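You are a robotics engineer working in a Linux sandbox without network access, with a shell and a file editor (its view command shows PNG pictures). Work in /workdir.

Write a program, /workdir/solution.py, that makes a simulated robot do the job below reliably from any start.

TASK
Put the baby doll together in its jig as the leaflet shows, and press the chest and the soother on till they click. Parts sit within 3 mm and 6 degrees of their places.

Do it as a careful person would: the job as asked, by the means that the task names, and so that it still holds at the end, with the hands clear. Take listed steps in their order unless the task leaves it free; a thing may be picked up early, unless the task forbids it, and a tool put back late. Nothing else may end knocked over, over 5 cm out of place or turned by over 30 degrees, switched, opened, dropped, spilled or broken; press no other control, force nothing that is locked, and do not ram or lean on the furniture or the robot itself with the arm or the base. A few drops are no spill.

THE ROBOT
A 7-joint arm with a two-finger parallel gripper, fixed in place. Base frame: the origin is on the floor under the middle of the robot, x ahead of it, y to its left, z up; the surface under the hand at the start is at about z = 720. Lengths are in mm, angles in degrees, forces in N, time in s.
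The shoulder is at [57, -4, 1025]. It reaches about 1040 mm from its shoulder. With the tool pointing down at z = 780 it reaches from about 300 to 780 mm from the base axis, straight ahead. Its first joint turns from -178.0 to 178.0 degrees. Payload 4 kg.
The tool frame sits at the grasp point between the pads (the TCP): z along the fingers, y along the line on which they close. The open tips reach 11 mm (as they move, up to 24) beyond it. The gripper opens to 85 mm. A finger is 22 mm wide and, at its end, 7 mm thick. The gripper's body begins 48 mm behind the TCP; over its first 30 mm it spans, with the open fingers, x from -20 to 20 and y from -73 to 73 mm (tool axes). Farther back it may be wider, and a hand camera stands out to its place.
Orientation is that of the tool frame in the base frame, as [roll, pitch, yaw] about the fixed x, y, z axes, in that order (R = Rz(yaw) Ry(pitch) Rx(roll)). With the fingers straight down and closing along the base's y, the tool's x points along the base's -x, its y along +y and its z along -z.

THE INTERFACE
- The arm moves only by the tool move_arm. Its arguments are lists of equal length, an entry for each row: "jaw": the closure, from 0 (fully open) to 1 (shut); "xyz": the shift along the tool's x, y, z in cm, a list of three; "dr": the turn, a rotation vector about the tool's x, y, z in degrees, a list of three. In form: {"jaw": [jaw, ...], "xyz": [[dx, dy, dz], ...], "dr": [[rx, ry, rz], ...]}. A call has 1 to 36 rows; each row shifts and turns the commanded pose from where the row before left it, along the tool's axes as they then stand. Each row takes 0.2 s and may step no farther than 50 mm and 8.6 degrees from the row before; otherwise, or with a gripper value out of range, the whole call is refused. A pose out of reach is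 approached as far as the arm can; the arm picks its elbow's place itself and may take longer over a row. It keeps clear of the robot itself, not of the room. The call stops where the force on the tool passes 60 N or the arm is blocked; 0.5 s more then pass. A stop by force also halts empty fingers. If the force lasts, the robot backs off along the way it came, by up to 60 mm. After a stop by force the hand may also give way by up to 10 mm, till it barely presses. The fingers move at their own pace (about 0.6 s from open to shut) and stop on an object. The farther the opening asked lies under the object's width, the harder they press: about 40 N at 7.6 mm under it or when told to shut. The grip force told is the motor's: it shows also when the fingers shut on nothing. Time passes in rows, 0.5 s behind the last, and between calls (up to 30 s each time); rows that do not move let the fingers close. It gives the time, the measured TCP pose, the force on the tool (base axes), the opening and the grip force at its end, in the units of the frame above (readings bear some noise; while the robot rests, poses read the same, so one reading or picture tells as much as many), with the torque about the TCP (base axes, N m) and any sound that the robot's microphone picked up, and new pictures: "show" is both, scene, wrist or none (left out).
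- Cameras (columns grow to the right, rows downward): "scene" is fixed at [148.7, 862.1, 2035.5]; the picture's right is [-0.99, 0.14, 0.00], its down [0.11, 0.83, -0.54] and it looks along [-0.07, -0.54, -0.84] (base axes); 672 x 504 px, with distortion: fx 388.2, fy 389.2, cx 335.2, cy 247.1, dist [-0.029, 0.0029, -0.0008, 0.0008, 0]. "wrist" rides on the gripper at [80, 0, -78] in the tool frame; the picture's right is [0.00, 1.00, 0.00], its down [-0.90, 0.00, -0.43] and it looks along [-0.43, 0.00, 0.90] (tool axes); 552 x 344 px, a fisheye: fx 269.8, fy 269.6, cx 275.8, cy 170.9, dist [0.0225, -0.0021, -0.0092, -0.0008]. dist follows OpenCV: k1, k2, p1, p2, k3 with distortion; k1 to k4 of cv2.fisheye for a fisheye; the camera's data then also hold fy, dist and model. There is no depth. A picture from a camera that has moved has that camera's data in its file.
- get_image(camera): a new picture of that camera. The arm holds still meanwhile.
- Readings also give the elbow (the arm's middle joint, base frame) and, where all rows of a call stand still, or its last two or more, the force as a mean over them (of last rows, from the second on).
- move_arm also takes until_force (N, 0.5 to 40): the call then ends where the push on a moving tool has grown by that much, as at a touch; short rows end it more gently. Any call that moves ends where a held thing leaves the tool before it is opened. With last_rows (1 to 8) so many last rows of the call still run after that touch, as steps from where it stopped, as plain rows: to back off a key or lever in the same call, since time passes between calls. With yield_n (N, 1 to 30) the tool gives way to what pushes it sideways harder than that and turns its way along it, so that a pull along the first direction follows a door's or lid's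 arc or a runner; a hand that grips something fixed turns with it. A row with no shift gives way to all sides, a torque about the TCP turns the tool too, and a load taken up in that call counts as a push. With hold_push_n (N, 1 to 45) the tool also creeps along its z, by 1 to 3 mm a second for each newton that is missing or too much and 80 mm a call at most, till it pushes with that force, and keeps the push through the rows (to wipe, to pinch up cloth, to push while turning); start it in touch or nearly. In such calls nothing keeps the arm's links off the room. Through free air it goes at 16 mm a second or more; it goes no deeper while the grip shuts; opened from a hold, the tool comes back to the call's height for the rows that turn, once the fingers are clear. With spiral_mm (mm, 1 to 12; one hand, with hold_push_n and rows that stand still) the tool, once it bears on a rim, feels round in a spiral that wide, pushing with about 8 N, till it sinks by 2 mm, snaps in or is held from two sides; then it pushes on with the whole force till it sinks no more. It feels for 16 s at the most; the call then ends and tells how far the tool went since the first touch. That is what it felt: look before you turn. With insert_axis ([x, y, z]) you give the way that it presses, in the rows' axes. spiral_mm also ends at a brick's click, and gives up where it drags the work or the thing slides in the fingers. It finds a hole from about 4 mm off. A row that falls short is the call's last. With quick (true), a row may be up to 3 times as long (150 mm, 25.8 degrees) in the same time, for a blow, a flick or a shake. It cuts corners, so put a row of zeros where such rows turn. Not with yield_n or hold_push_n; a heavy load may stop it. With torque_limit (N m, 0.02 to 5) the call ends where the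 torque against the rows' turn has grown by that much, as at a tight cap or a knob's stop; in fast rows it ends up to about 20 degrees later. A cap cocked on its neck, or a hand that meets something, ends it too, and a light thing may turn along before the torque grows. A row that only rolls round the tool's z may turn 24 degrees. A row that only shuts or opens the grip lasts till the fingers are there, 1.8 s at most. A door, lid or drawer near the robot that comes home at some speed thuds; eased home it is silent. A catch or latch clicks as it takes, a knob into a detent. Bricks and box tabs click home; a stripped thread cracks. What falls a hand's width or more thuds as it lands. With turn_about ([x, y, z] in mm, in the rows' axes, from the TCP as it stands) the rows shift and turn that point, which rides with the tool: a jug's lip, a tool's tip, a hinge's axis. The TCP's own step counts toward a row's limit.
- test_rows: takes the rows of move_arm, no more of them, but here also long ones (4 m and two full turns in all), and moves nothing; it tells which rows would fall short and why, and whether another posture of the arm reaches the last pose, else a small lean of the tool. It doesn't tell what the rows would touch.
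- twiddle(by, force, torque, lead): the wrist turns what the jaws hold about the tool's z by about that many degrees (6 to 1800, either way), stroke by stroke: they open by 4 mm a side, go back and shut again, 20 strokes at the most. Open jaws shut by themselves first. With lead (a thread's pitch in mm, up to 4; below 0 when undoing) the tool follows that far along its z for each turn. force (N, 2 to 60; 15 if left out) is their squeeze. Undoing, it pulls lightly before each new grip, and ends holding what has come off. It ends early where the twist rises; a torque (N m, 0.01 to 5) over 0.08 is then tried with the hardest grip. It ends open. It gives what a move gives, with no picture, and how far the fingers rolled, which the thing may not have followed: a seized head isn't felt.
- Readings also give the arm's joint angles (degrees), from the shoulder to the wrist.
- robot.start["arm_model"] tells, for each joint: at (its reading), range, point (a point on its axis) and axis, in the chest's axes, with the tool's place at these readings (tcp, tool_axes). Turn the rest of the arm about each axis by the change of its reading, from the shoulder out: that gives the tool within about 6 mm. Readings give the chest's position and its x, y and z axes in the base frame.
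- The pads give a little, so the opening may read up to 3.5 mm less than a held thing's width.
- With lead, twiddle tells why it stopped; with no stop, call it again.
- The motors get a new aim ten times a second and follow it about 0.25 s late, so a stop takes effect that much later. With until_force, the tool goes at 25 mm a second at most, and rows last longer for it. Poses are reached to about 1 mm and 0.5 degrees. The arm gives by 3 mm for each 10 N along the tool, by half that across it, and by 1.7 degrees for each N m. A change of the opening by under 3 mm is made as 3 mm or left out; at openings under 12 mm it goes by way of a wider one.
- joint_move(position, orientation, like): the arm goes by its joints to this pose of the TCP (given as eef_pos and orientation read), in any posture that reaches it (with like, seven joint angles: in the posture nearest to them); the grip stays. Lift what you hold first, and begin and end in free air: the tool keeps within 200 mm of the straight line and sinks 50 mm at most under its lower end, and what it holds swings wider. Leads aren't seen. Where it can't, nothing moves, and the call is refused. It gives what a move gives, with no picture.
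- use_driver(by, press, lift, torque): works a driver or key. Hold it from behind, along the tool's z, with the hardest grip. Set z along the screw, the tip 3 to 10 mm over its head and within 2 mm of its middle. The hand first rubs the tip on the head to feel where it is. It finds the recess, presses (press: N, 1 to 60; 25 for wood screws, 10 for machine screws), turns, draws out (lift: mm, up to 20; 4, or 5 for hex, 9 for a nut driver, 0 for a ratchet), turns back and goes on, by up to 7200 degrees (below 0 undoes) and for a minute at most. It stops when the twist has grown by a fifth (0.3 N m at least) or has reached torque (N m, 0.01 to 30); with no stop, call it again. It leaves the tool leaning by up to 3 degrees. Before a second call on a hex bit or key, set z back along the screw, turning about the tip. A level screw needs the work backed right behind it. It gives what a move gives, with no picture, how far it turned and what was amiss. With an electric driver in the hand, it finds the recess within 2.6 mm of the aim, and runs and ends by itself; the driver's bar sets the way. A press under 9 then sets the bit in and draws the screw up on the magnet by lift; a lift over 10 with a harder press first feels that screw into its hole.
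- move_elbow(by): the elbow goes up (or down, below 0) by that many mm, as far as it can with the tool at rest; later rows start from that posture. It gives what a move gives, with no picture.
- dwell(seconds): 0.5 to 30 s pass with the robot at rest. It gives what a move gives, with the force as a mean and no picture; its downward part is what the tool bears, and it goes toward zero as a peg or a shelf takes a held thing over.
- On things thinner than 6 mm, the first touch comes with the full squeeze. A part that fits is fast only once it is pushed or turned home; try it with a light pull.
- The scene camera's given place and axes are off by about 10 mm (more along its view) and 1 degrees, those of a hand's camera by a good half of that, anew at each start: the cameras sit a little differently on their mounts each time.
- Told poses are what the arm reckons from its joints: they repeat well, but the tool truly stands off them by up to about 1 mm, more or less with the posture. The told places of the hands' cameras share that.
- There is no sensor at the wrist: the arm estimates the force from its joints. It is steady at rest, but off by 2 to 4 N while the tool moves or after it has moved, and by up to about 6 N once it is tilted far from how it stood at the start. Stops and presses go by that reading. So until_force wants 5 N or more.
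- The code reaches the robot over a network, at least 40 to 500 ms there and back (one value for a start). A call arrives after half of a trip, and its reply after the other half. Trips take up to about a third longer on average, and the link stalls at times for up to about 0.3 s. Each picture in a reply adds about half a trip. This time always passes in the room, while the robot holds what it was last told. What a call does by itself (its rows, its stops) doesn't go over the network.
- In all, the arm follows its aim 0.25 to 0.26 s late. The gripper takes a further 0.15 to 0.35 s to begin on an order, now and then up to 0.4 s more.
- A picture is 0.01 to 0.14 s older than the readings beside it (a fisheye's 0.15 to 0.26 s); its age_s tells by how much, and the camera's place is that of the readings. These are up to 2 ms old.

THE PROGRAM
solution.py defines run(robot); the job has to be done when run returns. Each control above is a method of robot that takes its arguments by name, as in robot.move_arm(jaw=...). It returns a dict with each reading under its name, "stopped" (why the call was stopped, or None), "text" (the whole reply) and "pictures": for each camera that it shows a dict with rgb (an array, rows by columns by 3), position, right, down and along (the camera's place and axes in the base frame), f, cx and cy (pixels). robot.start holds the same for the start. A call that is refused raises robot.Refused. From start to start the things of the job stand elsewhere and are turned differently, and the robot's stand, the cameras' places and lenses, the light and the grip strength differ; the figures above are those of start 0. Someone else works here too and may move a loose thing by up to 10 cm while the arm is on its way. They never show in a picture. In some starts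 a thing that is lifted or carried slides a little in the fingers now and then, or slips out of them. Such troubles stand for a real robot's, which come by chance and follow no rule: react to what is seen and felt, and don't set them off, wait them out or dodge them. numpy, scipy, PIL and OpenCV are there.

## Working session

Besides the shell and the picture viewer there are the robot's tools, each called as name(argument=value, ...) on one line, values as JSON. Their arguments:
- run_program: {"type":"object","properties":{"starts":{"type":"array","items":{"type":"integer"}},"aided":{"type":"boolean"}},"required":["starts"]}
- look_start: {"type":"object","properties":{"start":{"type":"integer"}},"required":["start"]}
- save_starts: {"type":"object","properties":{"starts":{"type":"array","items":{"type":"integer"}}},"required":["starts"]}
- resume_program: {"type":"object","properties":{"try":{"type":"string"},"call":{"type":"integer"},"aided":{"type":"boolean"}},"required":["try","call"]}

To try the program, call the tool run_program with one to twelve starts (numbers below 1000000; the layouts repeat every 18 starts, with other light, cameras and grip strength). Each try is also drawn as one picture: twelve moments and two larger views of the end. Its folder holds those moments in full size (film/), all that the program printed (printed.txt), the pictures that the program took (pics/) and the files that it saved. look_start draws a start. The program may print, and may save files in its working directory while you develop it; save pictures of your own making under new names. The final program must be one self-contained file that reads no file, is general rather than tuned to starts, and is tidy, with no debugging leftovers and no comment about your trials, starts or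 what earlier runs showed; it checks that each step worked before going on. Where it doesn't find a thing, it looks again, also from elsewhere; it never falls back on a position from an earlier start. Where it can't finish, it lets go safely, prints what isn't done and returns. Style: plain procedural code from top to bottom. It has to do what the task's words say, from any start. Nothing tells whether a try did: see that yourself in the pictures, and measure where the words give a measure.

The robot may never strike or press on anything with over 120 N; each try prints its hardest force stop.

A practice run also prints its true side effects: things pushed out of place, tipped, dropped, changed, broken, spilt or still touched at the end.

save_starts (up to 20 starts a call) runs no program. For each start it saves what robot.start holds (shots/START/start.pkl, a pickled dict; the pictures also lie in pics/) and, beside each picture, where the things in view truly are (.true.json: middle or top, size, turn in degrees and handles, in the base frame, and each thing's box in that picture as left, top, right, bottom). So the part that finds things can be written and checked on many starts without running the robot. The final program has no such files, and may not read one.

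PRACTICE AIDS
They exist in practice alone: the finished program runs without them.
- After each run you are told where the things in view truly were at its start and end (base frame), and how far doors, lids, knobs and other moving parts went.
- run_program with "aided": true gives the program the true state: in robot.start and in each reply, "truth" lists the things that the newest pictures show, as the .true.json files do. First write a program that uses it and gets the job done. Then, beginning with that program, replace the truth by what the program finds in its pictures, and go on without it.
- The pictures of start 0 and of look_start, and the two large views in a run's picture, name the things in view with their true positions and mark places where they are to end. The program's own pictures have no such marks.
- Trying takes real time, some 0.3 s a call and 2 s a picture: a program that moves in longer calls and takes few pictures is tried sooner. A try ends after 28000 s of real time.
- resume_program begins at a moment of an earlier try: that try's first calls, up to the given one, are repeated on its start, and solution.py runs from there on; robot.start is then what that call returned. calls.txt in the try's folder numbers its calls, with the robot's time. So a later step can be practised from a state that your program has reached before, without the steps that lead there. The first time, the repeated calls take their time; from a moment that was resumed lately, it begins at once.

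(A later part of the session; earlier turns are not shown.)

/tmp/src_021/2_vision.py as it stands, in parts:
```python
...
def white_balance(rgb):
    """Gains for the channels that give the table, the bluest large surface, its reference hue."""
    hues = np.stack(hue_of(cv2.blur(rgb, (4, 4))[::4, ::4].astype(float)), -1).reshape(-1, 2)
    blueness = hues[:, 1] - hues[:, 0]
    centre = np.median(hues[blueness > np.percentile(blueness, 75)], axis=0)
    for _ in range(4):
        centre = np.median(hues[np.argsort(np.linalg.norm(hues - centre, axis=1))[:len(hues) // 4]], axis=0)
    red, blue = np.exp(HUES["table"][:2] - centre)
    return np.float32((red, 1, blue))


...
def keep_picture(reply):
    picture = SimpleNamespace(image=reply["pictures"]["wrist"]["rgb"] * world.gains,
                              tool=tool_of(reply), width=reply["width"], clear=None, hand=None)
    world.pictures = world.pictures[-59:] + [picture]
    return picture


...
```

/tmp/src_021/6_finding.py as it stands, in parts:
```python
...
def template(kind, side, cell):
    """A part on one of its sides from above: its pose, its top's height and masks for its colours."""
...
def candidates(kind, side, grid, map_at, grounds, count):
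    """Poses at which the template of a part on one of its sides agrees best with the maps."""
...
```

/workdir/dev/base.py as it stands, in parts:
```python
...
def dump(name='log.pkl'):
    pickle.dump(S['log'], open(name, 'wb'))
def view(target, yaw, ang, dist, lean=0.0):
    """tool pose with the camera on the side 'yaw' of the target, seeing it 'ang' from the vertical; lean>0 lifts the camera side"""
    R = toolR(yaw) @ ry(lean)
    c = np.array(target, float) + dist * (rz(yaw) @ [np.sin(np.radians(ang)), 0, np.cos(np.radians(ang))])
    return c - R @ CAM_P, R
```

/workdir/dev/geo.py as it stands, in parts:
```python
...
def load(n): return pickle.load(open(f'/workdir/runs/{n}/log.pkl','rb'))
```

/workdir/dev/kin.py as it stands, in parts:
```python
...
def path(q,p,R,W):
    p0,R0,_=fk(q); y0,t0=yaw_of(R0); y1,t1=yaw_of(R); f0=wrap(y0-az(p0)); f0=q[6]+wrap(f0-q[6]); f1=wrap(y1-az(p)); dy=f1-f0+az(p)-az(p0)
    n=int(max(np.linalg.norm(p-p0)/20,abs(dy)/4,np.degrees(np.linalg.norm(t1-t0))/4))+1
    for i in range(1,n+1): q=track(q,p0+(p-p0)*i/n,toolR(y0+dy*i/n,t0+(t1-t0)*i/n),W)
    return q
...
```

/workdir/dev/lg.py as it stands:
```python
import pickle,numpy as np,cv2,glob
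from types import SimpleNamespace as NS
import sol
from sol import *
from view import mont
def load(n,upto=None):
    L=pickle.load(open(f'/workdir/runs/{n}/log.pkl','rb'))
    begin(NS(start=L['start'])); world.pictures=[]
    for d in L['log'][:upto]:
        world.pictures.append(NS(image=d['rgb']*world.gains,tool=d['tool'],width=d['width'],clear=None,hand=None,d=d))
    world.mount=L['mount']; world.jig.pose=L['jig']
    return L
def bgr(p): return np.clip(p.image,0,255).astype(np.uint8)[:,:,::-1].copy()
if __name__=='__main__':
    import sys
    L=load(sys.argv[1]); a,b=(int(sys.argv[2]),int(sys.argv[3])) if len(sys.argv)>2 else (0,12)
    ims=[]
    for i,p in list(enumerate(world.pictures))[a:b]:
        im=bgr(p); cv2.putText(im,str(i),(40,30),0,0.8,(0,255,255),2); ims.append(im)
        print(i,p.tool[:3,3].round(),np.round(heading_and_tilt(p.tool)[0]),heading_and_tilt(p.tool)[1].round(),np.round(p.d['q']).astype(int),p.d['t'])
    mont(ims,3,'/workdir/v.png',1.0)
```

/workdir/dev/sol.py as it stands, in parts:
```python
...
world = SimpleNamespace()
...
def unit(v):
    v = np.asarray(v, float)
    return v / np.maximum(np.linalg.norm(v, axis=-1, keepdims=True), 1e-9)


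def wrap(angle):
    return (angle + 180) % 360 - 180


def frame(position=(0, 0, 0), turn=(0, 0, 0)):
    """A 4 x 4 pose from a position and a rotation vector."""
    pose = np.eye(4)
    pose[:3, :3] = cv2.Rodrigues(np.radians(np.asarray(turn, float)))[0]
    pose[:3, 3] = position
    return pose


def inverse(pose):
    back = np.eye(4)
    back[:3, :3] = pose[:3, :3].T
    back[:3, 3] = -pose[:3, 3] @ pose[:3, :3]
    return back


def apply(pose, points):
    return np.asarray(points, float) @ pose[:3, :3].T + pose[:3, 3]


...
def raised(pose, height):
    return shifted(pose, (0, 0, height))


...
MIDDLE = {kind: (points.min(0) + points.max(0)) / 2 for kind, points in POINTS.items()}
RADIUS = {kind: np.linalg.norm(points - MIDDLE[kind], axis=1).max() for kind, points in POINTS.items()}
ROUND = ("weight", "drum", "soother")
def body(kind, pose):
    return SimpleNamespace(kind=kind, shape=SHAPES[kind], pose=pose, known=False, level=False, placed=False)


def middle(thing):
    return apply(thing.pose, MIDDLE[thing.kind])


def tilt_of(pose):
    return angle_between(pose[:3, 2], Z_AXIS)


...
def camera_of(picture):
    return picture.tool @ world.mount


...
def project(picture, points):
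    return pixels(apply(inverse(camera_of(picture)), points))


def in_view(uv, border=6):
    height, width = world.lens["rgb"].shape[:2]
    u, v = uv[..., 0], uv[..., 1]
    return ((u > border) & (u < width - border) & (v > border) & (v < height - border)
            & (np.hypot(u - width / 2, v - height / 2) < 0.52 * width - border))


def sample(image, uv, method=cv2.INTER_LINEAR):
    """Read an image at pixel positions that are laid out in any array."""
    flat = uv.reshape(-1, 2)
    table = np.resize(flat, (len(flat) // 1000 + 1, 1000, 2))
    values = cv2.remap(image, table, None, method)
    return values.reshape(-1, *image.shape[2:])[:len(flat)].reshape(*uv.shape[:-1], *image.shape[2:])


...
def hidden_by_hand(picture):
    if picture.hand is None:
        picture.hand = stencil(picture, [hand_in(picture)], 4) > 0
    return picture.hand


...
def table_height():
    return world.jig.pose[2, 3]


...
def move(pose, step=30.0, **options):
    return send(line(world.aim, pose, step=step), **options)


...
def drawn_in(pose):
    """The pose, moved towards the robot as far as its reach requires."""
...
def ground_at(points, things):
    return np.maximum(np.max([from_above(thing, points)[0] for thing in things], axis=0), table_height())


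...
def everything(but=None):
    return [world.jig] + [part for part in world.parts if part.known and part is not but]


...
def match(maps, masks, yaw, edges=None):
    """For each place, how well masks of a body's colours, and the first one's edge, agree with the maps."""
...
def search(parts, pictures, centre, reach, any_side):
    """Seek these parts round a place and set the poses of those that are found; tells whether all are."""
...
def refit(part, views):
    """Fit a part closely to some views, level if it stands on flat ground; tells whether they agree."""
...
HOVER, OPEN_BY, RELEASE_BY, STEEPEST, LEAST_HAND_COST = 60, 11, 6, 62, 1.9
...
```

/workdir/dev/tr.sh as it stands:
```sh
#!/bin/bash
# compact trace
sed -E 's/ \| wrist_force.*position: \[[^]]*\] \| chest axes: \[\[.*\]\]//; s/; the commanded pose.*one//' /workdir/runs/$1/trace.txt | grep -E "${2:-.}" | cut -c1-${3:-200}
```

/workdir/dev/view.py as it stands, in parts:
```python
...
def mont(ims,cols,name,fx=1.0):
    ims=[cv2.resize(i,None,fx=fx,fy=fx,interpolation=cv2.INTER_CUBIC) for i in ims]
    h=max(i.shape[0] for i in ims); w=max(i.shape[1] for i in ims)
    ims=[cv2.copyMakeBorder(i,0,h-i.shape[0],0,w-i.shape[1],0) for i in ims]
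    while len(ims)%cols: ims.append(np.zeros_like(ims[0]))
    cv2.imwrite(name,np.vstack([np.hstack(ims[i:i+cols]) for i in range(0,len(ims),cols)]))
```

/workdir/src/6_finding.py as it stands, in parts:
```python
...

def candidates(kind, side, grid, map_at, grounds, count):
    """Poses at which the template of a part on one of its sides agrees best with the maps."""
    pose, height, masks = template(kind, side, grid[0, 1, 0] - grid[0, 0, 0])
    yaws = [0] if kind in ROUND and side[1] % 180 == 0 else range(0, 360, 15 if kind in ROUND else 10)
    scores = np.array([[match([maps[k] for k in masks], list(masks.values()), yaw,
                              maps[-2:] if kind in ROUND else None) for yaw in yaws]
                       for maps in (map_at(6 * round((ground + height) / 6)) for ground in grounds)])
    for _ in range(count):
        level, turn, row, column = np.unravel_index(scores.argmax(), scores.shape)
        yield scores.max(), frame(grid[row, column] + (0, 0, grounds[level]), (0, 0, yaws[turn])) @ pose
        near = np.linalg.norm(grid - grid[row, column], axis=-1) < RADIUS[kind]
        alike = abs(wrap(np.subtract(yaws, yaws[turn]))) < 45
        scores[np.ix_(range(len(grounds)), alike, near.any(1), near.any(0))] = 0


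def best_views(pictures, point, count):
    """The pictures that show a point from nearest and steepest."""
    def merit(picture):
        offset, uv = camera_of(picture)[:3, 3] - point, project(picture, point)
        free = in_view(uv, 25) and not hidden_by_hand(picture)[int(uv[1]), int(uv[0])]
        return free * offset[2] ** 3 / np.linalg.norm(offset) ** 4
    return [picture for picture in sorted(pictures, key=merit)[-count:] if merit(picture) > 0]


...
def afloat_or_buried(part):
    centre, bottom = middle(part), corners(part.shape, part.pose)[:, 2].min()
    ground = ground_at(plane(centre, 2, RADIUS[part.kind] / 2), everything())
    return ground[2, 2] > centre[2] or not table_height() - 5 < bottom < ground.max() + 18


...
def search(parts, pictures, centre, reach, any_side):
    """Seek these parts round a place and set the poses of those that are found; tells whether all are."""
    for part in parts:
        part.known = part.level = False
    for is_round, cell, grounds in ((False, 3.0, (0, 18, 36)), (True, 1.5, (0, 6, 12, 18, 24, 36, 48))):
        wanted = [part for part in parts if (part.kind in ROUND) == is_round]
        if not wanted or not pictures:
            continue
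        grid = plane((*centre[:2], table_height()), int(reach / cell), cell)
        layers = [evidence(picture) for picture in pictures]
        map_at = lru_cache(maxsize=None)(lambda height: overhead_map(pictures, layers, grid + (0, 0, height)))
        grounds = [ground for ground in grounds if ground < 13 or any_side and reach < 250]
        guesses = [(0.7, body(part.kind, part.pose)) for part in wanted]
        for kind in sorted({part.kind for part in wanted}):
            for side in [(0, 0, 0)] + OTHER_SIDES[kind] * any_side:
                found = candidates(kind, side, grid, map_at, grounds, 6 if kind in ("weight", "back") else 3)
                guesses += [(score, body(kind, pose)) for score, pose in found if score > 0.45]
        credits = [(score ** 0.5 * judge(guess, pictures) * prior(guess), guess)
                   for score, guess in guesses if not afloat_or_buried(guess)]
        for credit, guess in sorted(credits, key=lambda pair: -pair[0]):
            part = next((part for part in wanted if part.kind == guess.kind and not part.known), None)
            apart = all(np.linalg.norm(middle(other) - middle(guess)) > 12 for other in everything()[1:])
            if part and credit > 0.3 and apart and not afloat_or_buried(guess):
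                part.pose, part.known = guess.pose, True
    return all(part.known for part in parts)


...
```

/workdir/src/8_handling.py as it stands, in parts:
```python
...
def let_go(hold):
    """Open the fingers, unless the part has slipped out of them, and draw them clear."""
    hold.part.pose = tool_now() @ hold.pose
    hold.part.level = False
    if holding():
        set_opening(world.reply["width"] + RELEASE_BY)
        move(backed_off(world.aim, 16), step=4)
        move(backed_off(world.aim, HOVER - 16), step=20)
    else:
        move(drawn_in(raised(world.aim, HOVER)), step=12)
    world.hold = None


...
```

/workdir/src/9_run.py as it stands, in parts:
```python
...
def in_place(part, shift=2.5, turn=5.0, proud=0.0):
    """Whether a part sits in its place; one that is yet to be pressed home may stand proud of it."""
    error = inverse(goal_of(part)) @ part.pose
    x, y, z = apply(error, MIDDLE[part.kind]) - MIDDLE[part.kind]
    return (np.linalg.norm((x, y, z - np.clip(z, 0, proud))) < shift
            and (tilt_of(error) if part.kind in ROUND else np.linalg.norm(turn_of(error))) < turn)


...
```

View /workdir/v.png

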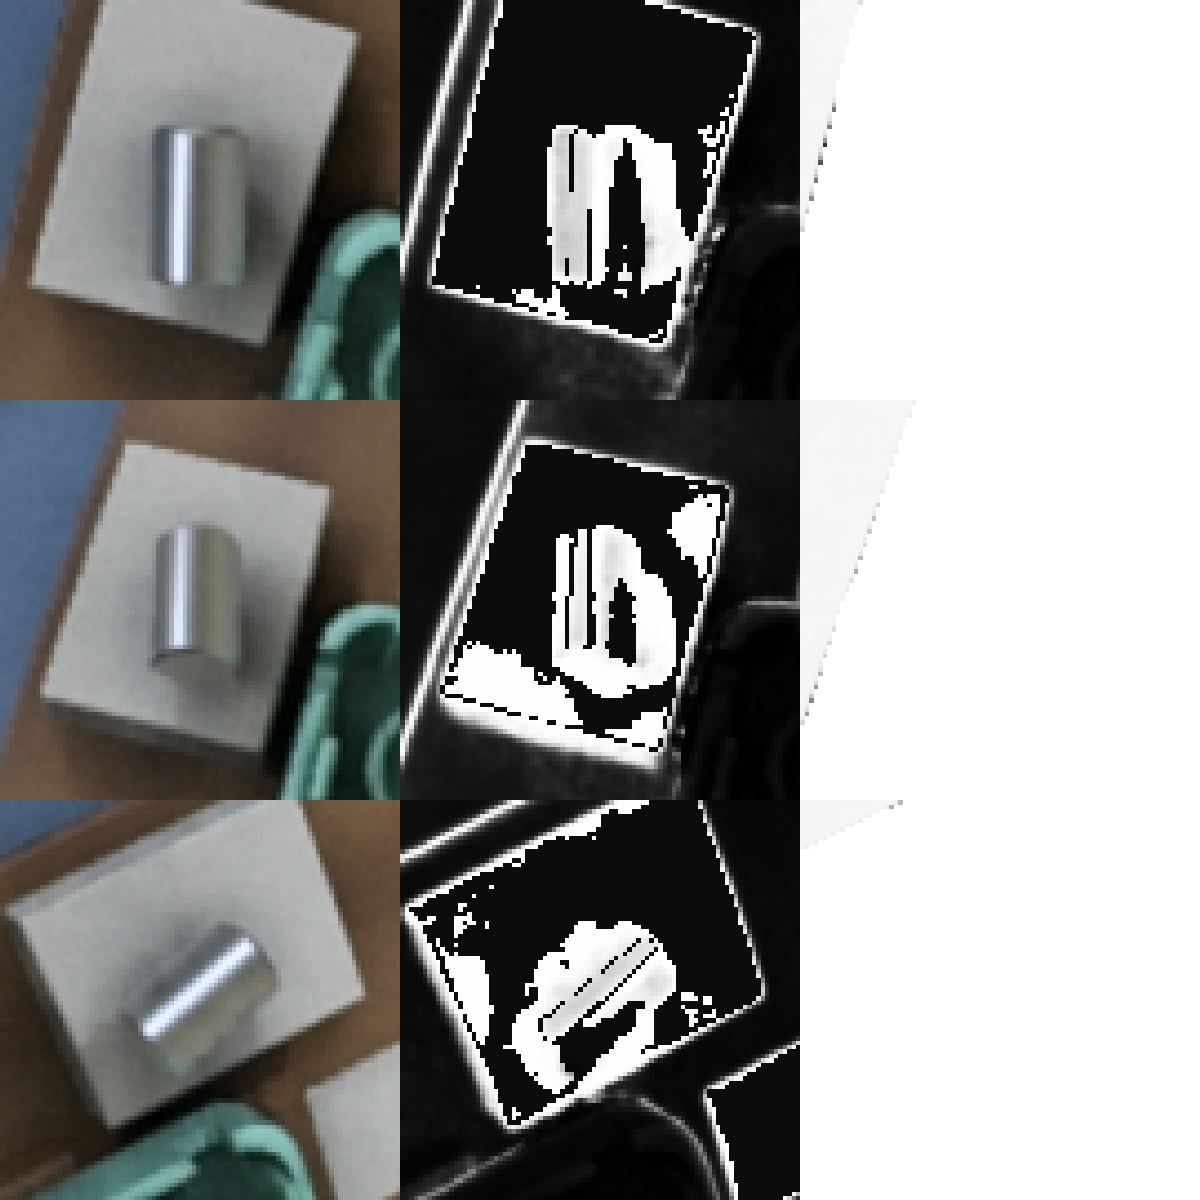

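```bash
cd /workdir; python3 - <<'E'
def sub(p,old,new):
    s=open(p).read(); assert s.count(old)==1,(p,old,s.count(old)); open(p,'w').write(s.replace(old,new))
p='src/6_finding.py'
s=open(p).read()
old=s[s.index("def candidates("):s.index("def best_views")]
new='''def candidates(kind, side, grid, map_at, levels, count):
    """Poses at which the template of a part on one of its sides agrees best with the maps.

    levels gives heights of the ground, each with the cells in which a part may lie at that height."""
    pose, height, masks = template(kind, side, grid[0, 1, 0] - grid[0, 0, 0])
    if kind in ROUND:
        yaws = [0] if side[1] % 180 == 0 else range(0, 360 if kind == "soother" else 180, 15)
    else:
        yaws = range(0, 360, 10)
    grounds, scores = list(levels), np.zeros((len(levels), len(yaws), *grid.shape[:2]), np.float16)
    for (level, ground), (turn, yaw) in product(enumerate(grounds), enumerate(yaws)):
        maps = map_at(6 * round((ground + height) / 6))
        scores[level, turn] = levels[ground] * match([maps[k] for k in masks], list(masks.values()), yaw,
                                                     maps[-2:] if kind in ROUND else None)
    for _ in range(count):
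        best = level, turn, row, column = np.unravel_index(scores.view(np.uint16).argmax(), scores.shape)
        yield float(scores[best]), frame(grid[row, column] + (0, 0, grounds[level]), (0, 0, yaws[turn])) @ pose
        near = np.linalg.norm(grid - grid[row, column], axis=-1) < 0.6 * RADIUS[kind]
        alike = abs(wrap(np.subtract(yaws, yaws[turn]))) < 45
        scores[np.ix_(range(len(grounds)), alike, near.any(1), near.any(0))] = 0


'''
new=new.replace("np.float16","np.float32").replace("scores.view(np.uint16).argmax()","scores.argmax()").replace("0.6 * RADIUS","RADIUS").replace("float(scores[best])","scores.max()").replace("best = level","level")
sub(p,old,new)
sub(p,'''        grounds = [ground for ground in grounds if ground < 13 or any_side and reach < 250]
''','''        floor = np.float32(ground_at(grid, everything()) - table_height())
        low, high = cv2.erode(floor, np.ones((7, 7))), cv2.dilate(floor, np.ones((15, 15)))
        levels = {ground: (low - 7 < ground) & (ground < high + 19)
                  for ground in grounds if ground < 13 or any_side and reach < 250}
''')
sub(p,"map_at, grounds, 6 if kind","map_at, levels, 6 if kind")
sub(p,"ground[2, 2] > centre[2] or","ground[2, 2] > centre[2] + 3 or")
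sub('src/2_vision.py',"world.pictures[-59:]","world.pictures[-29:]")
sub('src/8_handling.py','''    else:
        move(drawn_in(raised(world.aim, HOVER)), step=12)
''','''    else:
        hold.part.pose = raised(hold.part.pose, table_height() + 20 - middle(hold.part)[2])
        move(drawn_in(raised(world.aim, HOVER)), step=12)
''')
E
dev/build.sh dev/rec.py dev/trace.py dev/drop2.py; cd dev; python3 h18.py
```

```text
2119 solution.py
022_start32 108 [655.0, 223.0, 747.0] 90 14.0
  cand (0, 0, 0) 0.54 [ 62. -45.   3.]
  cand (0, 0, 0) 0.52 [-81.  78.   3.]
  cand (0, 0, 0) 0.46 [-78.  63.   3.]
  cand (0, 0, 0) 0.45 [ 44.  78. -15.]
  cand (0, 0, 0) 0.41 [  30. -152.    3.]
  cand (0, 0, 0) 0.39 [ 8. -5. -3.]
  cand (0, 90, 0) 0.61 [-3. -0. -2.]
  cand (0, 90, 0) 0.53 [-76.  75.  -2.]
  cand (0, 90, 0) 0.5 [ 47.  81. -14.]
  cand (0, 90, 0) 0.48 [12. -3. -8.]
  cand (0, 90, 0) 0.48 [-3.  1. -2.]
  cand (0, 90, 0) 0.45 [-18.  -9.  -8.]
   0.17 0.56 0.45 False [-81.  78.   3.] [-78.  78.   2.] 0
   0.06 0.38 1 False [-78.  63.   3.] [-77.  60.   3.] 0
   0.75 0.94 0.88 False [-3. -0. -2.] [-1. -0. -1.] 92
   0.25 0.61 0.396 False [-76.  75.  -2.] [-79.  79.   1.] 91
   0.37 0.8 0.396 False [ 47.  81. -14.] [ 51.  89. -20.] 87
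   0.29 0.79 0.88 False [12. -3. -8.] [ 16.  -3. -12.] 88
   0.42 0.95 0.88 False [-3.  1. -2.] [-0. -0. -0.] 88
   0.4 1.0 0.88 False [-18.  -9.  -8.] [-17.  -8.  -4.] 94
  -> True [-1. -0. -1.] 92
```

```bash
cd /workdir/dev; cat > h19.py <<'E'
from h10 import *
import re,os
from multiprocessing import Pool
NAMES = {"doll back": "back", "doll chest": "chest", "doll head": "head", "left doll arm": "left arm", "right doll arm": "right arm",
          "left doll leg": "left leg", "right doll leg": "right leg", "steel weight": "weight", "voice drum": "drum", "soother": "soother"}
def cases(run):
    out=[]; last=None
    for l in open(f'/workdir/runs/{run}/trace.txt'):
        m=re.match(r'\[\d+ p(\d+)\] SEARCH 130 True (True|False) \d+s ((?:left |right )?\w+) ',l)
        if m:
            e=re.search(r'ERR (\[.*?\])',l); key=(m.group(3),)
            out.append((int(m.group(1)),m.group(3),m.group(2)=='True',eval(e.group(1)) if e else None))
    return out
def job(run):
    res=[]; L=load(run); pics=world.pictures; seen=set()
    for n,kind,was,err in cases(run):
        if n+1>=len(L['log']): continue
        d,d0=L['log'][n+1],L['log'][n]; world.mount=d['mount']; world.jig.pose=d['jig']
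        for p,(_,pose) in zip(world.parts,d0['parts']): p.pose=pose.copy(); p.known=True
        for p in world.parts: p.placed=in_place(p,5,15,4)
        views=pics[n-2:n+1]
        aim=np.mean([camera_of(v)[:3,3] for v in views[:2]],0)
        p=min((p for p in world.parts if p.kind==kind),key=lambda p:np.linalg.norm((middle(p)-aim)[:2])+200*p.placed); p.placed=False
        trs=[t for k in range(n-2,n+1) for t in L['log'][k]['truth'] or [] if NAMES.get(t['name'])==kind]
        trs=[t for t in trs if all(np.linalg.norm(middle(q)-t['centre'])>8 for q in world.parts if q is not p and q.kind==kind)]
        c=middle(p); tr=trs[-1] if trs else None
        key=(kind,tuple(np.round(np.array(tr['centre'])/4)) if tr else n)
        if key in seen: continue
        seen.add(key)
        near=tr is not None and abs((np.array(tr['centre'])-c)[:2]).max()<115
        ok=search([p],views,c,130,True)
        e=np.linalg.norm(middle(p)-tr['centre']) if tr and ok else None
        good=ok and e is not None and e<(5 if kind in ROUND else 12)
        rf=good and refit(p,views)
        tag='good' if good and rf else 'norefit' if good else 'WRONG' if ok else 'MISS' if near else 'absent'
        jt=(apply(inverse(world.jig.pose),tr['centre']).round().tolist(),tr['tilt']) if tr else None
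        res.append((tag,run,n,kind,jt,None if e is None else round(e),round(tilt_of(p.pose)),'was',was,None if err is None else round(np.linalg.norm(err))))
    return res
if __name__=='__main__':
    runs=[r for r in sorted(os.listdir('/workdir/runs')) if r[:3] in sys.argv[1:] and os.path.exists(f'/workdir/runs/{r}/log.pkl')]
    import collections; C=collections.Counter()
    with Pool(2) as P:
        for res in P.imap(job,runs):
            for r in res:
                C[r[0]]+=1
                if r[0] not in('good','absent'): print(*r,flush=True)
    print(C)
E
time OMP_NUM_THREADS=1 OPENBLAS_NUM_THREADS=1 python3 h19.py 021 022
```

```text
MISS 021_start112 42 head ([-177.0, 61.0, 26.0], 54) None 0 was False 102
MISS 021_start116 53 weight ([-230.0, -152.0, 8.0], 90) None 0 was True 2
norefit 021_start117 88 weight ([-148.0, -159.0, 8.0], 90) 2 87 was True 1
norefit 021_start117 95 weight ([-162.0, -163.0, 13.0], 180) 2 0 was True 2
WRONG 021_start25 139 drum None None 1 was True None
WRONG 021_start25 160 drum None None 0 was True None
MISS 022_start112 228 soother ([-61.0, 24.0, 12.0], 98) None 14 was False None
WRONG 022_start117 26 weight ([-27.0, 58.0, 27.0], 90) 7 88 was True 6
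MISS 022_start117 91 weight ([2.0, -45.0, 20.0], 43) None 14 was False 44
MISS 022_start117 221 soother ([-46.0, 27.0, 14.0], 180) None 15 was False 84
WRONG 022_start20 26 weight ([36.0, 150.0, 8.0], 90) 5 95 was True 5
MISS 022_start20 63 weight ([-43.0, -128.0, 8.0], 90) None 0 was False 70
MISS 022_start20 281 soother ([-79.0, 30.0, 12.0], 98) None 14 was False None
WRONG 022_start21 26 weight ([41.0, 146.0, 8.0], 90) 6 90 was True 6
WRONG 022_start21 98 weight ([-29.0, -60.0, 27.0], 90) 7 94 was True 7
MISS 022_start25 65 right arm ([-127.0, -200.0, 9.0], 0) None 0 was False 72
MISS 022_start25 240 soother ([-64.0, 25.0, 12.0], 98) None 14 was False None
norefit 022_start35 110 weight ([-38.0, -170.0, 13.0], 180) 2 0 was True 2
MISS 022_start35 237 soother ([-68.0, 26.0, 12.0], 98) None 14 was False None
Counter({'good': 88, 'MISS': 10, 'WRONG': 6, 'absent': 3, 'norefit': 3})
real	1m51.139s
user	3m27.093s
sys	0m2.915s
```

```bash
cd /workdir; for r in 115 35; do dev/tr.sh 022_start$r "." 190 | awk '/INSERT weight False/&&!d{d=1; for(i=NR-19;i<NR;i++) print a[i]; print; n=16; next} {a[NR]=$0} n>0{print; n--}'; echo; done;  dev/tr.sh 022_start117 "." 190 | awk '/DONE right arm/{f=1} /DONE left arm/{f=0} f'
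```

```text
[382 p57]   lower [1.04, 0.2, -1.29] F [2.6, -1.9, 1.6] w 16.1
[395 p59]   fit refit weight 2 sc 0.86 mv [-0.6, -1.0, 0.0] [-0.0, -0.0, -0.0] ERR [0.4, 0.2, -1.0] yaw  truetilt 180
[395 p59]   fit set_level weight 2 sc 0.71 mv [-0.0, 0.0, -0.0] [0.0, 0.0, -0.0] ERR [0.4, 0.3, 0.2] yaw  truetilt 180
[395 p59] EXAM weight True level at [540.0, -241.0, 733.0] tilt 0
[395 p59] PLAN weight doll 3.4s cost 0 pick [540.0, -241.0, 765.0] h75 t0 grip [0.0, 0.0, 45.1] place [669.0, 28.0, 781.0] h60 t0 parttilt 0
[403 p60]   fit still_there weight 1 sc 0.84 mv [-0.0, 0.8, -0.0] [-0.0, -0.0, -0.0] ERR [0.4, 1.1, 0.2] yaw  truetilt 180
[410 p60] PICK weight True w 16.1 f 20.6
[417 p61]   fit see_in_hand weight 1 sc 0.83 mv [0.1, 0.4, -0.0] [-0.0, 0.0, 0.0] ERR [0.2, 0.5, 0.0] yaw  truetilt 180
[417 p61]   fit see_in_hand weight 1 sc 0.85 mv [-0.5, -0.5, -1.4] [0.2, -0.0, 0.0] ERR [-0.4, -0.4, -1.4] yaw  truetilt 180
[417 p61]   fit sighted back 1 sc 0.96 mv [0.1, -0.1, -0.0] [-0.0, -0.0, -0.0] ERR [0.1, 0.3, 0.1] yaw -0.1 truetilt 0
[421 p61]   lower [0.58, 0.07, 7.4] F [-0.9, 1.3, 0.4] w 16.1
[426 p61]   lower [0.98, 0.17, 7.2] F [-1.3, 1.9, -0.2] w 16.1
[432 p61]   lower [0.71, 0.31, 7.1] F [1.0, 1.5, 0.0] w 16.1
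[437 p61]   lower [0.35, -0.25, 6.9] F [0.9, 1.2, -0.7] w 16.1
[442 p61]   lower [0.48, -0.46, 7.0] F [-0.7, 1.6, 0.6] w 16.1
[448 p61]   lower [0.67, -0.19, 7.2] F [0.0, 0.5, 0.5] w 16.1
[453 p61]   lower [0.59, -0.22, 6.9] F [-0.2, 1.4, 0.1] w 16.1
[458 p61]   lower [1.02, -0.46, 6.8] F [-1.7, 0.8, 1.0] w 16.1
[463 p61]   lower [0.94, -0.37, 6.6] F [-0.3, 1.2, 1.3] w 16.1
[464 p61] INSERT weight False [-0.31, 1.18, 9.4] ray [-0.29, -0.48, -0.83]
[466 p62]   fit see_in_hand weight 1 sc 0.49 mv [-0.3, -0.4, 0.0] [0.0, 0.0, -0.0] ERR [0.4, 0.8, -0.7] yaw  truetilt 173
[466 p62]   fit see_in_hand weight 1 sc 0.90 mv [-0.8, -1.5, -0.6] [-5.1, 3.0, -0.1] ERR [-0.1, -0.3, -1.3] yaw  truetilt 173
[466 p62]   fit sighted back 1 sc 0.96 mv [-0.3, 0.0, -0.0] [-0.0, -0.0, -0.0] ERR [-0.2, 0.4, 0.1] yaw -0.1 truetilt 0
[470 p62]   lower [0.27, 0.33, 5.66] F [-0.6, 1.1, -0.5] w 16.1
[476 p62]   lower [0.88, 0.26, 6.06] F [0.2, 1.3, 0.8] w 16.1
[481 p62]   lower [1.26, -0.07, 6.06] F [0.9, 1.0, 0.7] w 16.1
[487 p62]   lower [0.89, 1.03, 5.86] F [0.8, 1.0, 0.6] w 16.1
[492 p62]   lower [1.15, 1.02, 5.86] F [0.2, 1.0, 1.3] w 15.6
[498 p62]   lower [1.19, 0.98, 5.96] F [0.4, 0.9, -0.8] w 15.6
[503 p62]   lower [1.11, 0.55, 5.86] F [0.7, 1.3, 0.2] w 15.6
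[508 p62]   lower [1.62, 1.2, 5.56] F [0.1, 0.9, 0.6] w 15.6
[514 p62]   lower [2.03, 1.47, 5.46] F [0.5, 0.4, 0.9] w 15.6
[515 p62] INSERT weight False [-0.36, -0.64, 8.55] ray [-0.29, -0.49, -0.82]
[528 p62]   lower [0.2, 1.34, -1.15] F [-0.5, 0.6, 1.3] w 15.6
[528 p62] SETDOWN weight
[533 p62] FORGET weight transfer

[764 p102]   lower [-0.16, -0.18, -1.58] F [0.5, -3.1, 1.8] w 15.9
[778 p104]   fit refit weight 2 sc 0.88 mv [1.4, 0.7, 0.2] [0.0, -0.0, 0.0] ERR [0.2, 0.5, -1.1] yaw  truetilt 180
[778 p104]   fit set_level weight 2 sc 0.74 mv [-0.1, -0.1, -0.0] [0.0, -0.0, 0.0] ERR [0.2, 0.4, 0.2] yaw  truetilt 180
[778 p104] EXAM weight True level at [511.0, -180.0, 733.0] tilt 0
[778 p104] PLAN weight doll 4.6s cost 0 pick [511.0, -180.0, 762.0] h-75 t0 grip [0.0, 0.0, 41.6] place [584.0, -331.0, 778.0] h-75 t0 parttilt 0
[794 p105]   fit still_there weight 1 sc 0.67 mv [0.2, -0.8, -0.0] [0.0, -0.0, -0.0] ERR [0.4, -0.4, 0.2] yaw  truetilt 180
[800 p105] PICK weight True w 15.9 f 31.9
[808 p106]   fit see_in_hand weight 1 sc 0.85 mv [0.1, 0.2, -0.0] [-0.0, 0.0, 0.0] ERR [1.3, -0.3, 0.4] yaw  truetilt 179
[808 p106]   fit see_in_hand weight 1 sc 0.90 mv [-0.9, 3.5, -5.0] [-6.5, -1.6, 0.0] ERR [0.3, 3.1, -4.6] yaw  truetilt 179
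[808 p106]   fit sighted back 1 sc 0.85 mv [-0.1, -0.5, -0.0] [-0.0, 0.0, -0.0] ERR [0.6, 0.5, 0.1] yaw -0.1 truetilt 0
[813 p106]   lower [1.28, -0.72, 8.8] F [-1.2, -1.0, 4.7] w 15.9
[819 p106]   lower [0.58, -0.93, 8.7] F [0.0, -1.5, 1.5] w 15.9
[824 p106]   lower [0.81, -1.27, 8.7] F [0.5, -1.6, 0.2] w 15.9
[830 p106]   lower [1.17, -0.86, 8.5] F [-0.4, -1.2, 0.2] w 15.9
[836 p106]   lower [0.62, -0.02, 7.0] F [-1.1, -1.4, 2.2] w 15.9
[842 p106]   lower [0.58, -0.7, 8.5] F [-0.8, -0.9, 1.4] w 15.9
[848 p106]   lower [0.31, -0.76, 8.6] F [-0.3, -1.0, 1.7] w 15.9
[854 p106]   lower [0.97, -0.13, 8.6] F [0.3, -2.2, 1.1] w 15.9
[860 p106]   lower [0.79, -0.73, 8.6] F [0.3, -1.0, 1.9] w 15.9
[862 p106] INSERT weight False [-0.12, -0.74, 11.7] ray [-0.15, 0.53, -0.84]
[864 p107]   fit see_in_hand weight 1 sc 0.76 mv [0.1, 0.2, -0.0] [0.0, 0.0, -0.0] ERR [1.2, -0.5, 0.5] yaw  truetilt 179
[864 p107]   fit see_in_hand weight 1 sc 0.85 mv [-1.0, 3.6, -5.0] [-6.3, -1.5, 0.0] ERR [0.1, 2.9, -4.5] yaw  truetilt 179
[864 p107]   fit sighted back 1 sc 0.87 mv [-0.1, -0.2, 0.0] [-0.0, 0.0, -0.0] ERR [0.7, 0.7, 0.1] yaw -0.1 truetilt 0
[870 p107]   lower [0.76, -0.43, 5.41] F [-1.2, -1.3, 2.3] w 15.9
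[877 p107]   lower [0.66, -0.78, 5.41] F [-0.9, -1.9, 3.5] w 15.9
[926 p107]   lower [0.66, -0.81, 5.31] F [-1.4, -1.4, 3.2] w 15.9
[933 p107]   lower [0.54, -0.4, 5.51] F [-1.3, -2.0, 2.4] w 15.9
[940 p107]   lower [1.13, -0.61, 5.61] F [-1.3, -0.9, 2.2] w 15.9
[946 p107]   lower [1.01, -0.1, 5.51] F [-1.8, -1.3, 2.4] w 15.9
[953 p107]   lower [0.81, -0.33, 5.51] F [-1.2, -1.9, 2.3] w 15.9
[959 p107]   lower [0.83, -0.1, 5.21] F [-1.3, -0.4, 3.2] w 15.9
[966 p107]   lower [0.58, 0.01, 5.31] F [-1.1, -0.8, 2.4] w 15.9
[967 p107] INSERT weight False [-1.17, -0.17, 8.11] ray [-0.15, 0.53, -0.84]
[980 p107]   lower [0.19, -0.4, -3.5] F [-1.6, -2.0, 4.3] w 15.9
[980 p107] SETDOWN weight
[985 p107] FORGET weight transfer

[1366 p184] DONE right arm
[1375 p186]   fit set_level back 2 sc 0.77 mv [-0.3, 0.3, -0.0] [-0.0, -0.0, 0.5] ERR [0.0, -0.3, -0.2] yaw 0.4 truetilt 0
[1386 p188]   fit refit left arm 2 sc 0.89 mv [-0.0, -0.2, -0.2] [-0.5, -0.2, -0.1] ERR [0.0, 0.6, -0.4] yaw -0.2 truetilt 0
[1386 p188]   fit set_level left arm 2 sc 0.89 mv [0.0, -0.0, -0.0] [-0.0, -0.0, 0.0] ERR [0.1, 0.6, -0.2] yaw -0.2 truetilt 0
[1386 p188] EXAM left arm True level at [550.0, 65.0, 729.0] tilt 0
[1386 p188] PLAN left arm doll 0.5s cost 0 pick [545.0, 79.0, 748.0] h20 t12 grip [0.5, 24.6, 28.4] place [704.0, 114.0, 767.0] h176 t12 parttilt 0
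[1395 p189]   fit still_there left arm 1 sc 0.83 mv [0.2, 0.1, -0.0] [0.0, -0.0, -0.0] ERR [0.3, 0.7, -0.2] yaw -0.2 truetilt 0
[1402 p189] PICK left arm True w 17.9 f 37.6
[1413 p190]   fit see_in_hand left arm 1 sc 0.99 mv [-0.4, 0.2, 0.1] [0.3, -0.0, 1.3] ERR [-1.1, -0.0, -0.2] yaw -0.2 truetilt 0
[1413 p190]   fit see_in_hand left arm 1 sc 0.94 mv [-0.1, 0.2, -0.5] [0.2, -0.6, 1.3] ERR [-0.8, -0.1, -0.7] yaw -0.2 truetilt 0
[1413 p190]   fit sighted back 1 sc 0.78 mv [-0.2, -0.0, -0.0] [0.0, 0.0, -0.0] ERR [-0.2, -0.3, -0.2] yaw 0.4 truetilt 0
[1419 p190]   lower [0.38, -0.07, 6.02] F [-2.6, -0.6, 2.3] w 17.9
[1428 p190]   lower [0.64, -0.4, 6.12] F [-0.9, -0.1, 3.0] w 17.9
[1435 p190]   lower [0.63, -0.65, 6.12] F [-1.2, 0.4, 2.6] w 17.9
[1443 p190]   lower [0.64, -1.63, 6.02] F [-1.9, 0.6, 2.1] w 17.9
[1444 p190] INSERT left arm False [0.55, 0.16, 8.86] ray [0.48, 0.04, -0.87]
[1447 p191]   fit see_in_hand left arm 1 sc 0.94 mv [-0.5, 0.3, 0.1] [0.3, -0.0, 1.5] ERR [-1.3, -0.2, -0.4] yaw 0.1 truetilt 0
[1447 p191]   fit see_in_hand left arm 1 sc 0.93 mv [-0.3, 0.2, -0.2] [0.3, -0.1, 1.4] ERR [-1.1, -0.3, -0.7] yaw 0.0 truetilt 0
[1447 p191]   fit sighted back 1 sc 0.71 mv [0.0, 0.5, -0.0] [0.0, 0.0, -0.0] ERR [-1.0, 0.2, -0.2] yaw 1.4 truetilt 0
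[1454 p191]   lower [0.6, 0.56, 5.32] F [-1.6, 1.3, 1.9] w 17.9
[1463 p191]   lower [0.84, -0.22, 6.12] F [-2.6, 0.6, 3.1] w 17.9
[1470 p191]   lower [0.88, -0.79, 6.12] F [-1.9, 0.6, 2.1] w 17.9
[1477 p191]   lower [1.44, -0.73, 6.02] F [-2.6, -0.1, 2.9] w 17.9
[1479 p191] INSERT left arm False [-0.63, 0.52, 8.56] ray [0.48, 0.03, -0.87]
[1484 p191]   lower [0.4, -0.34, 0.32] F [-1.2, 0.2, 2.8] w 17.9
[1498 p191]   posture [8.0, 30.0, -2.0, 84.0, 1.0, 66.0, 95.0]
[1507 p193]   fit refit left arm 2 sc 0.87 mv [0.3, 0.2, 0.6] [1.2, -0.0, -1.1] ERR [-0.7, -0.2, 0.4] yaw -0.5 truetilt 0
[1507 p193] EXAM left arm True  OFF [0.0, 0.7, 1.0] [-0.1, 1.6, -1.4]
```

```bash
cd /workdir; python3 - <<'E'
import glob,re,collections
S=collections.defaultdict(list)
for f in sorted(glob.glob('runs/0[12][0-9]_start*/trace.txt')):
    if f[5:8]<'016': continue
    n=0;tilt=None;first=True;err=None
    for l in open(f):
        if ' PICK ' in l: n=0;first=True;err=None
        if ' lower [' in l: n+=1
        m=re.search(r'see_in_hand (weight|drum).*truetilt (\d+)',l)
        if m: tilt=int(m.group(2))
        m=re.search(r'INSERT (weight|drum) (\w+)',l)
        if m and first:
            first=False
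            S[m.group(1),'?' if tilt is None else 'down' if tilt>90 else 'up'].append(n if m.group(2)=='True' else 99); tilt=None
for k,v in S.items(): print(k,len(v),sorted(collections.Counter(v).items()))
E
```

```text
('weight', 'up') 63 [(1, 60), (2, 1), (4, 1), (99, 1)]
('drum', 'up') 38 [(1, 32), (2, 1), (3, 3), (4, 1), (5, 1)]
('weight', 'down') 24 [(1, 6), (2, 10), (3, 3), (5, 2), (99, 3)]
('weight', '?') 24 [(1, 20), (2, 2), (3, 1), (4, 1)]
('drum', '?') 12 [(1, 10), (2, 1), (3, 1)]
```

```bash
cd /workdir/dev; cat > h20.py <<'E'
from h10 import *
import os
ims=[];cls={'up':[], 'down':[], 'side':[]}
for run in [r for r in sorted(os.listdir('/workdir/runs')) if r[:3] in('021','022') and os.path.exists(f'/workdir/runs/{r}/log.pkl')]:
    L=load(run); got=set()
    for k,p in enumerate(world.pictures):
        for t in p.d['truth'] or []:
            if 'weight' not in t['name'] or p.width<80: continue
            c=np.array(t['centre'],float); eye=camera_of(p)[:3,3]; u=project(p,c)
            key='up' if t['tilt']<3 else 'down' if t['tilt']>177 else 'side' if abs(t['tilt']-90)<3 else None
            dist=np.linalg.norm(eye-c)
            if key and c[2]<735 and dist<(190 if key!='side' else 170) and in_view(u,60) and not hidden_by_hand(p)[int(u[1]),int(u[0])] and key not in got and (key=='side' or unit(eye-c)[2]<0.9):
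                got.add(key); u=u.astype(int)
                im=cv2.resize(bgr(p)[u[1]-30:u[1]+30,u[0]-30:u[0]+30],(270,270),interpolation=cv2.INTER_CUBIC)
                cv2.putText(im,f"{run[4:]} {k} {key}",(5,18),0,0.5,(0,255,255),1); cls[key].append(im); last=t
print(last,{k:len(v) for k,v in cls.items()})
mont(cls['up'][:6]+(cls['down']*6)[:6]+cls['side'][:12],6,'/workdir/v.png',1.0)
E
python3 h20.py
```

```text
{'name': 'steel weight', 'centre': [509.0, -181.0, 733.0], 'size': [16.0, 16.0, 26.0], 'yaw': 86.0, 'tilt': 180, 'foot_top_z': [720.0, 746.0]} {'up': 4, 'down': 4, 'side': 0}
```

View /workdir/v.png

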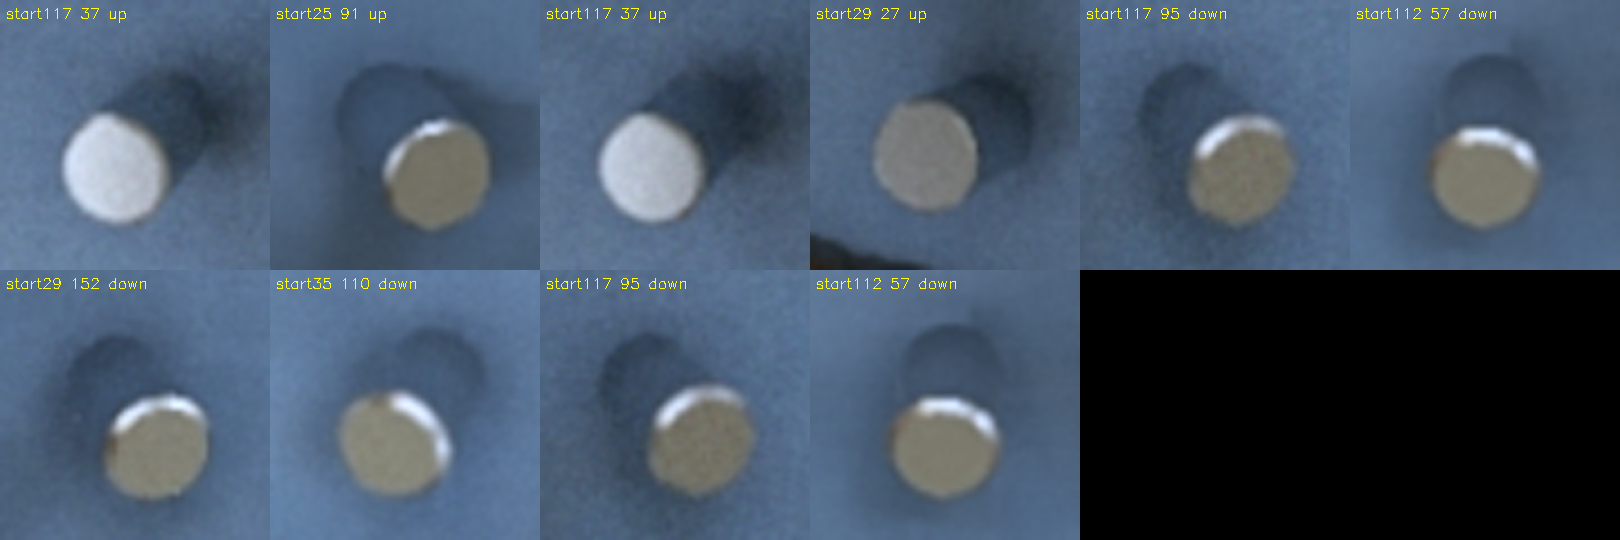

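```bash
cd /workdir/dev; cat > h21.py <<'E'
from h10 import *
import os,re
data=[]
for run in [r for r in sorted(os.listdir('/workdir/runs')) if r[:3]>='016' and os.path.exists(f'/workdir/runs/{r}/log.pkl') and os.path.exists(f'/workdir/runs/{r}/trace.txt')]:
    L=load(run)
    if not L['log'][-1]['truth']: continue
    for l in open(f'/workdir/runs/{run}/trace.txt'):
        m=re.match(r'\[\d+ p(\d+)\] EXAM weight True (level)? ?at (\[.*?\]) tilt (\d+)',l)
        if not m: continue
        n=int(m.group(1)); c=np.array(eval(m.group(3)))
        if n+1>=len(L['log']): continue
        d=L['log'][n+1]
        pose=min((p for k,p in d['parts'] if k=='weight'),key=lambda p:np.linalg.norm(apply(p,MIDDLE['weight'])-c))
        ts=[t for k in (n-1,n) for t in L['log'][k]['truth'] or [] if 'weight' in t['name'] and np.linalg.norm(c-t['centre'])<4]
        if not ts or np.linalg.norm(apply(pose,MIDDLE['weight'])-c)>2: continue
        views=world.pictures[n-1:n+1] if m.group(2) else world.pictures[n-2:n+1]
        nxt=world.pictures[n+1:n+3]
        data.append(dict(run=run,n=n,pose=pose,level=bool(m.group(2)),truth=ts[-1],mount=d['mount'],jig=d['jig'],lens={k:v for k,v in world.lens.items()},gains=world.gains,
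            views=[dict(rgb=v.d['rgb'],tool=v.tool,width=v.width) for v in views],nxt=[dict(rgb=v.d['rgb'],tool=v.tool,width=v.width,by=v.d['by']) for v in nxt]))
pickle.dump(data,open('/tmp/wdata.pkl','wb'))
import collections
print(collections.Counter((d['level'],round(d['truth']['tilt']/45)*45) for d in data))
E
python3 h21.py; cat > h22.py <<'E'
from h10 import *
data=pickle.load(open('/tmp/wdata.pkl','rb'))
load('021_start117',1)
def use(d,key='views'):
    world.mount=d['mount']; world.jig.pose=d['jig']; world.lens=d['lens']
    return body('weight',d['pose'].copy()),[NS(image=v['rgb']*d['gains'],tool=v['tool'],width=v['width'],clear=None,hand=None) for v in d[key]]
if __name__=='__main__':
    ims=[];seen=set()
    for d in data:
        if abs(d['truth']['tilt']-90)<3 and d['run'] not in seen and d['truth']['centre'][2]<735:
            seen.add(d['run']); p,vs=use(d); v=min(vs,key=lambda v:abs(unit(camera_of(v)[:3,3]-middle(p))@p.pose[:3,2]))
            a=p.pose[:3,2]; eye=unit(camera_of(v)[:3,3]-middle(p)); b=unit(np.cross(eye,a))
            s=np.linspace(-19,19,270); g=middle(p)+s[None,:,None]*a+s[:,None,None]*b
            im=np.clip(sample(v.image,project(v,g),cv2.INTER_CUBIC),0,255).astype(np.uint8)[:,:,::-1].copy()
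            cv2.putText(im,f"{d['run'][4:]} {d['n']} {d['truth']['yaw']:.0f}/{np.degrees(np.arctan2(a[1],a[0])):.0f}",(5,18),0,0.5,(0,255,255),1); ims.append(im)
    mont(ims[:18],6,'/workdir/v.png',1.0)
E
python3 h22.py
```

```text
Counter({(True, 0): 217, (False, 90): 94, (False, 0): 27, (True, 180): 20, (False, 45): 2})
```

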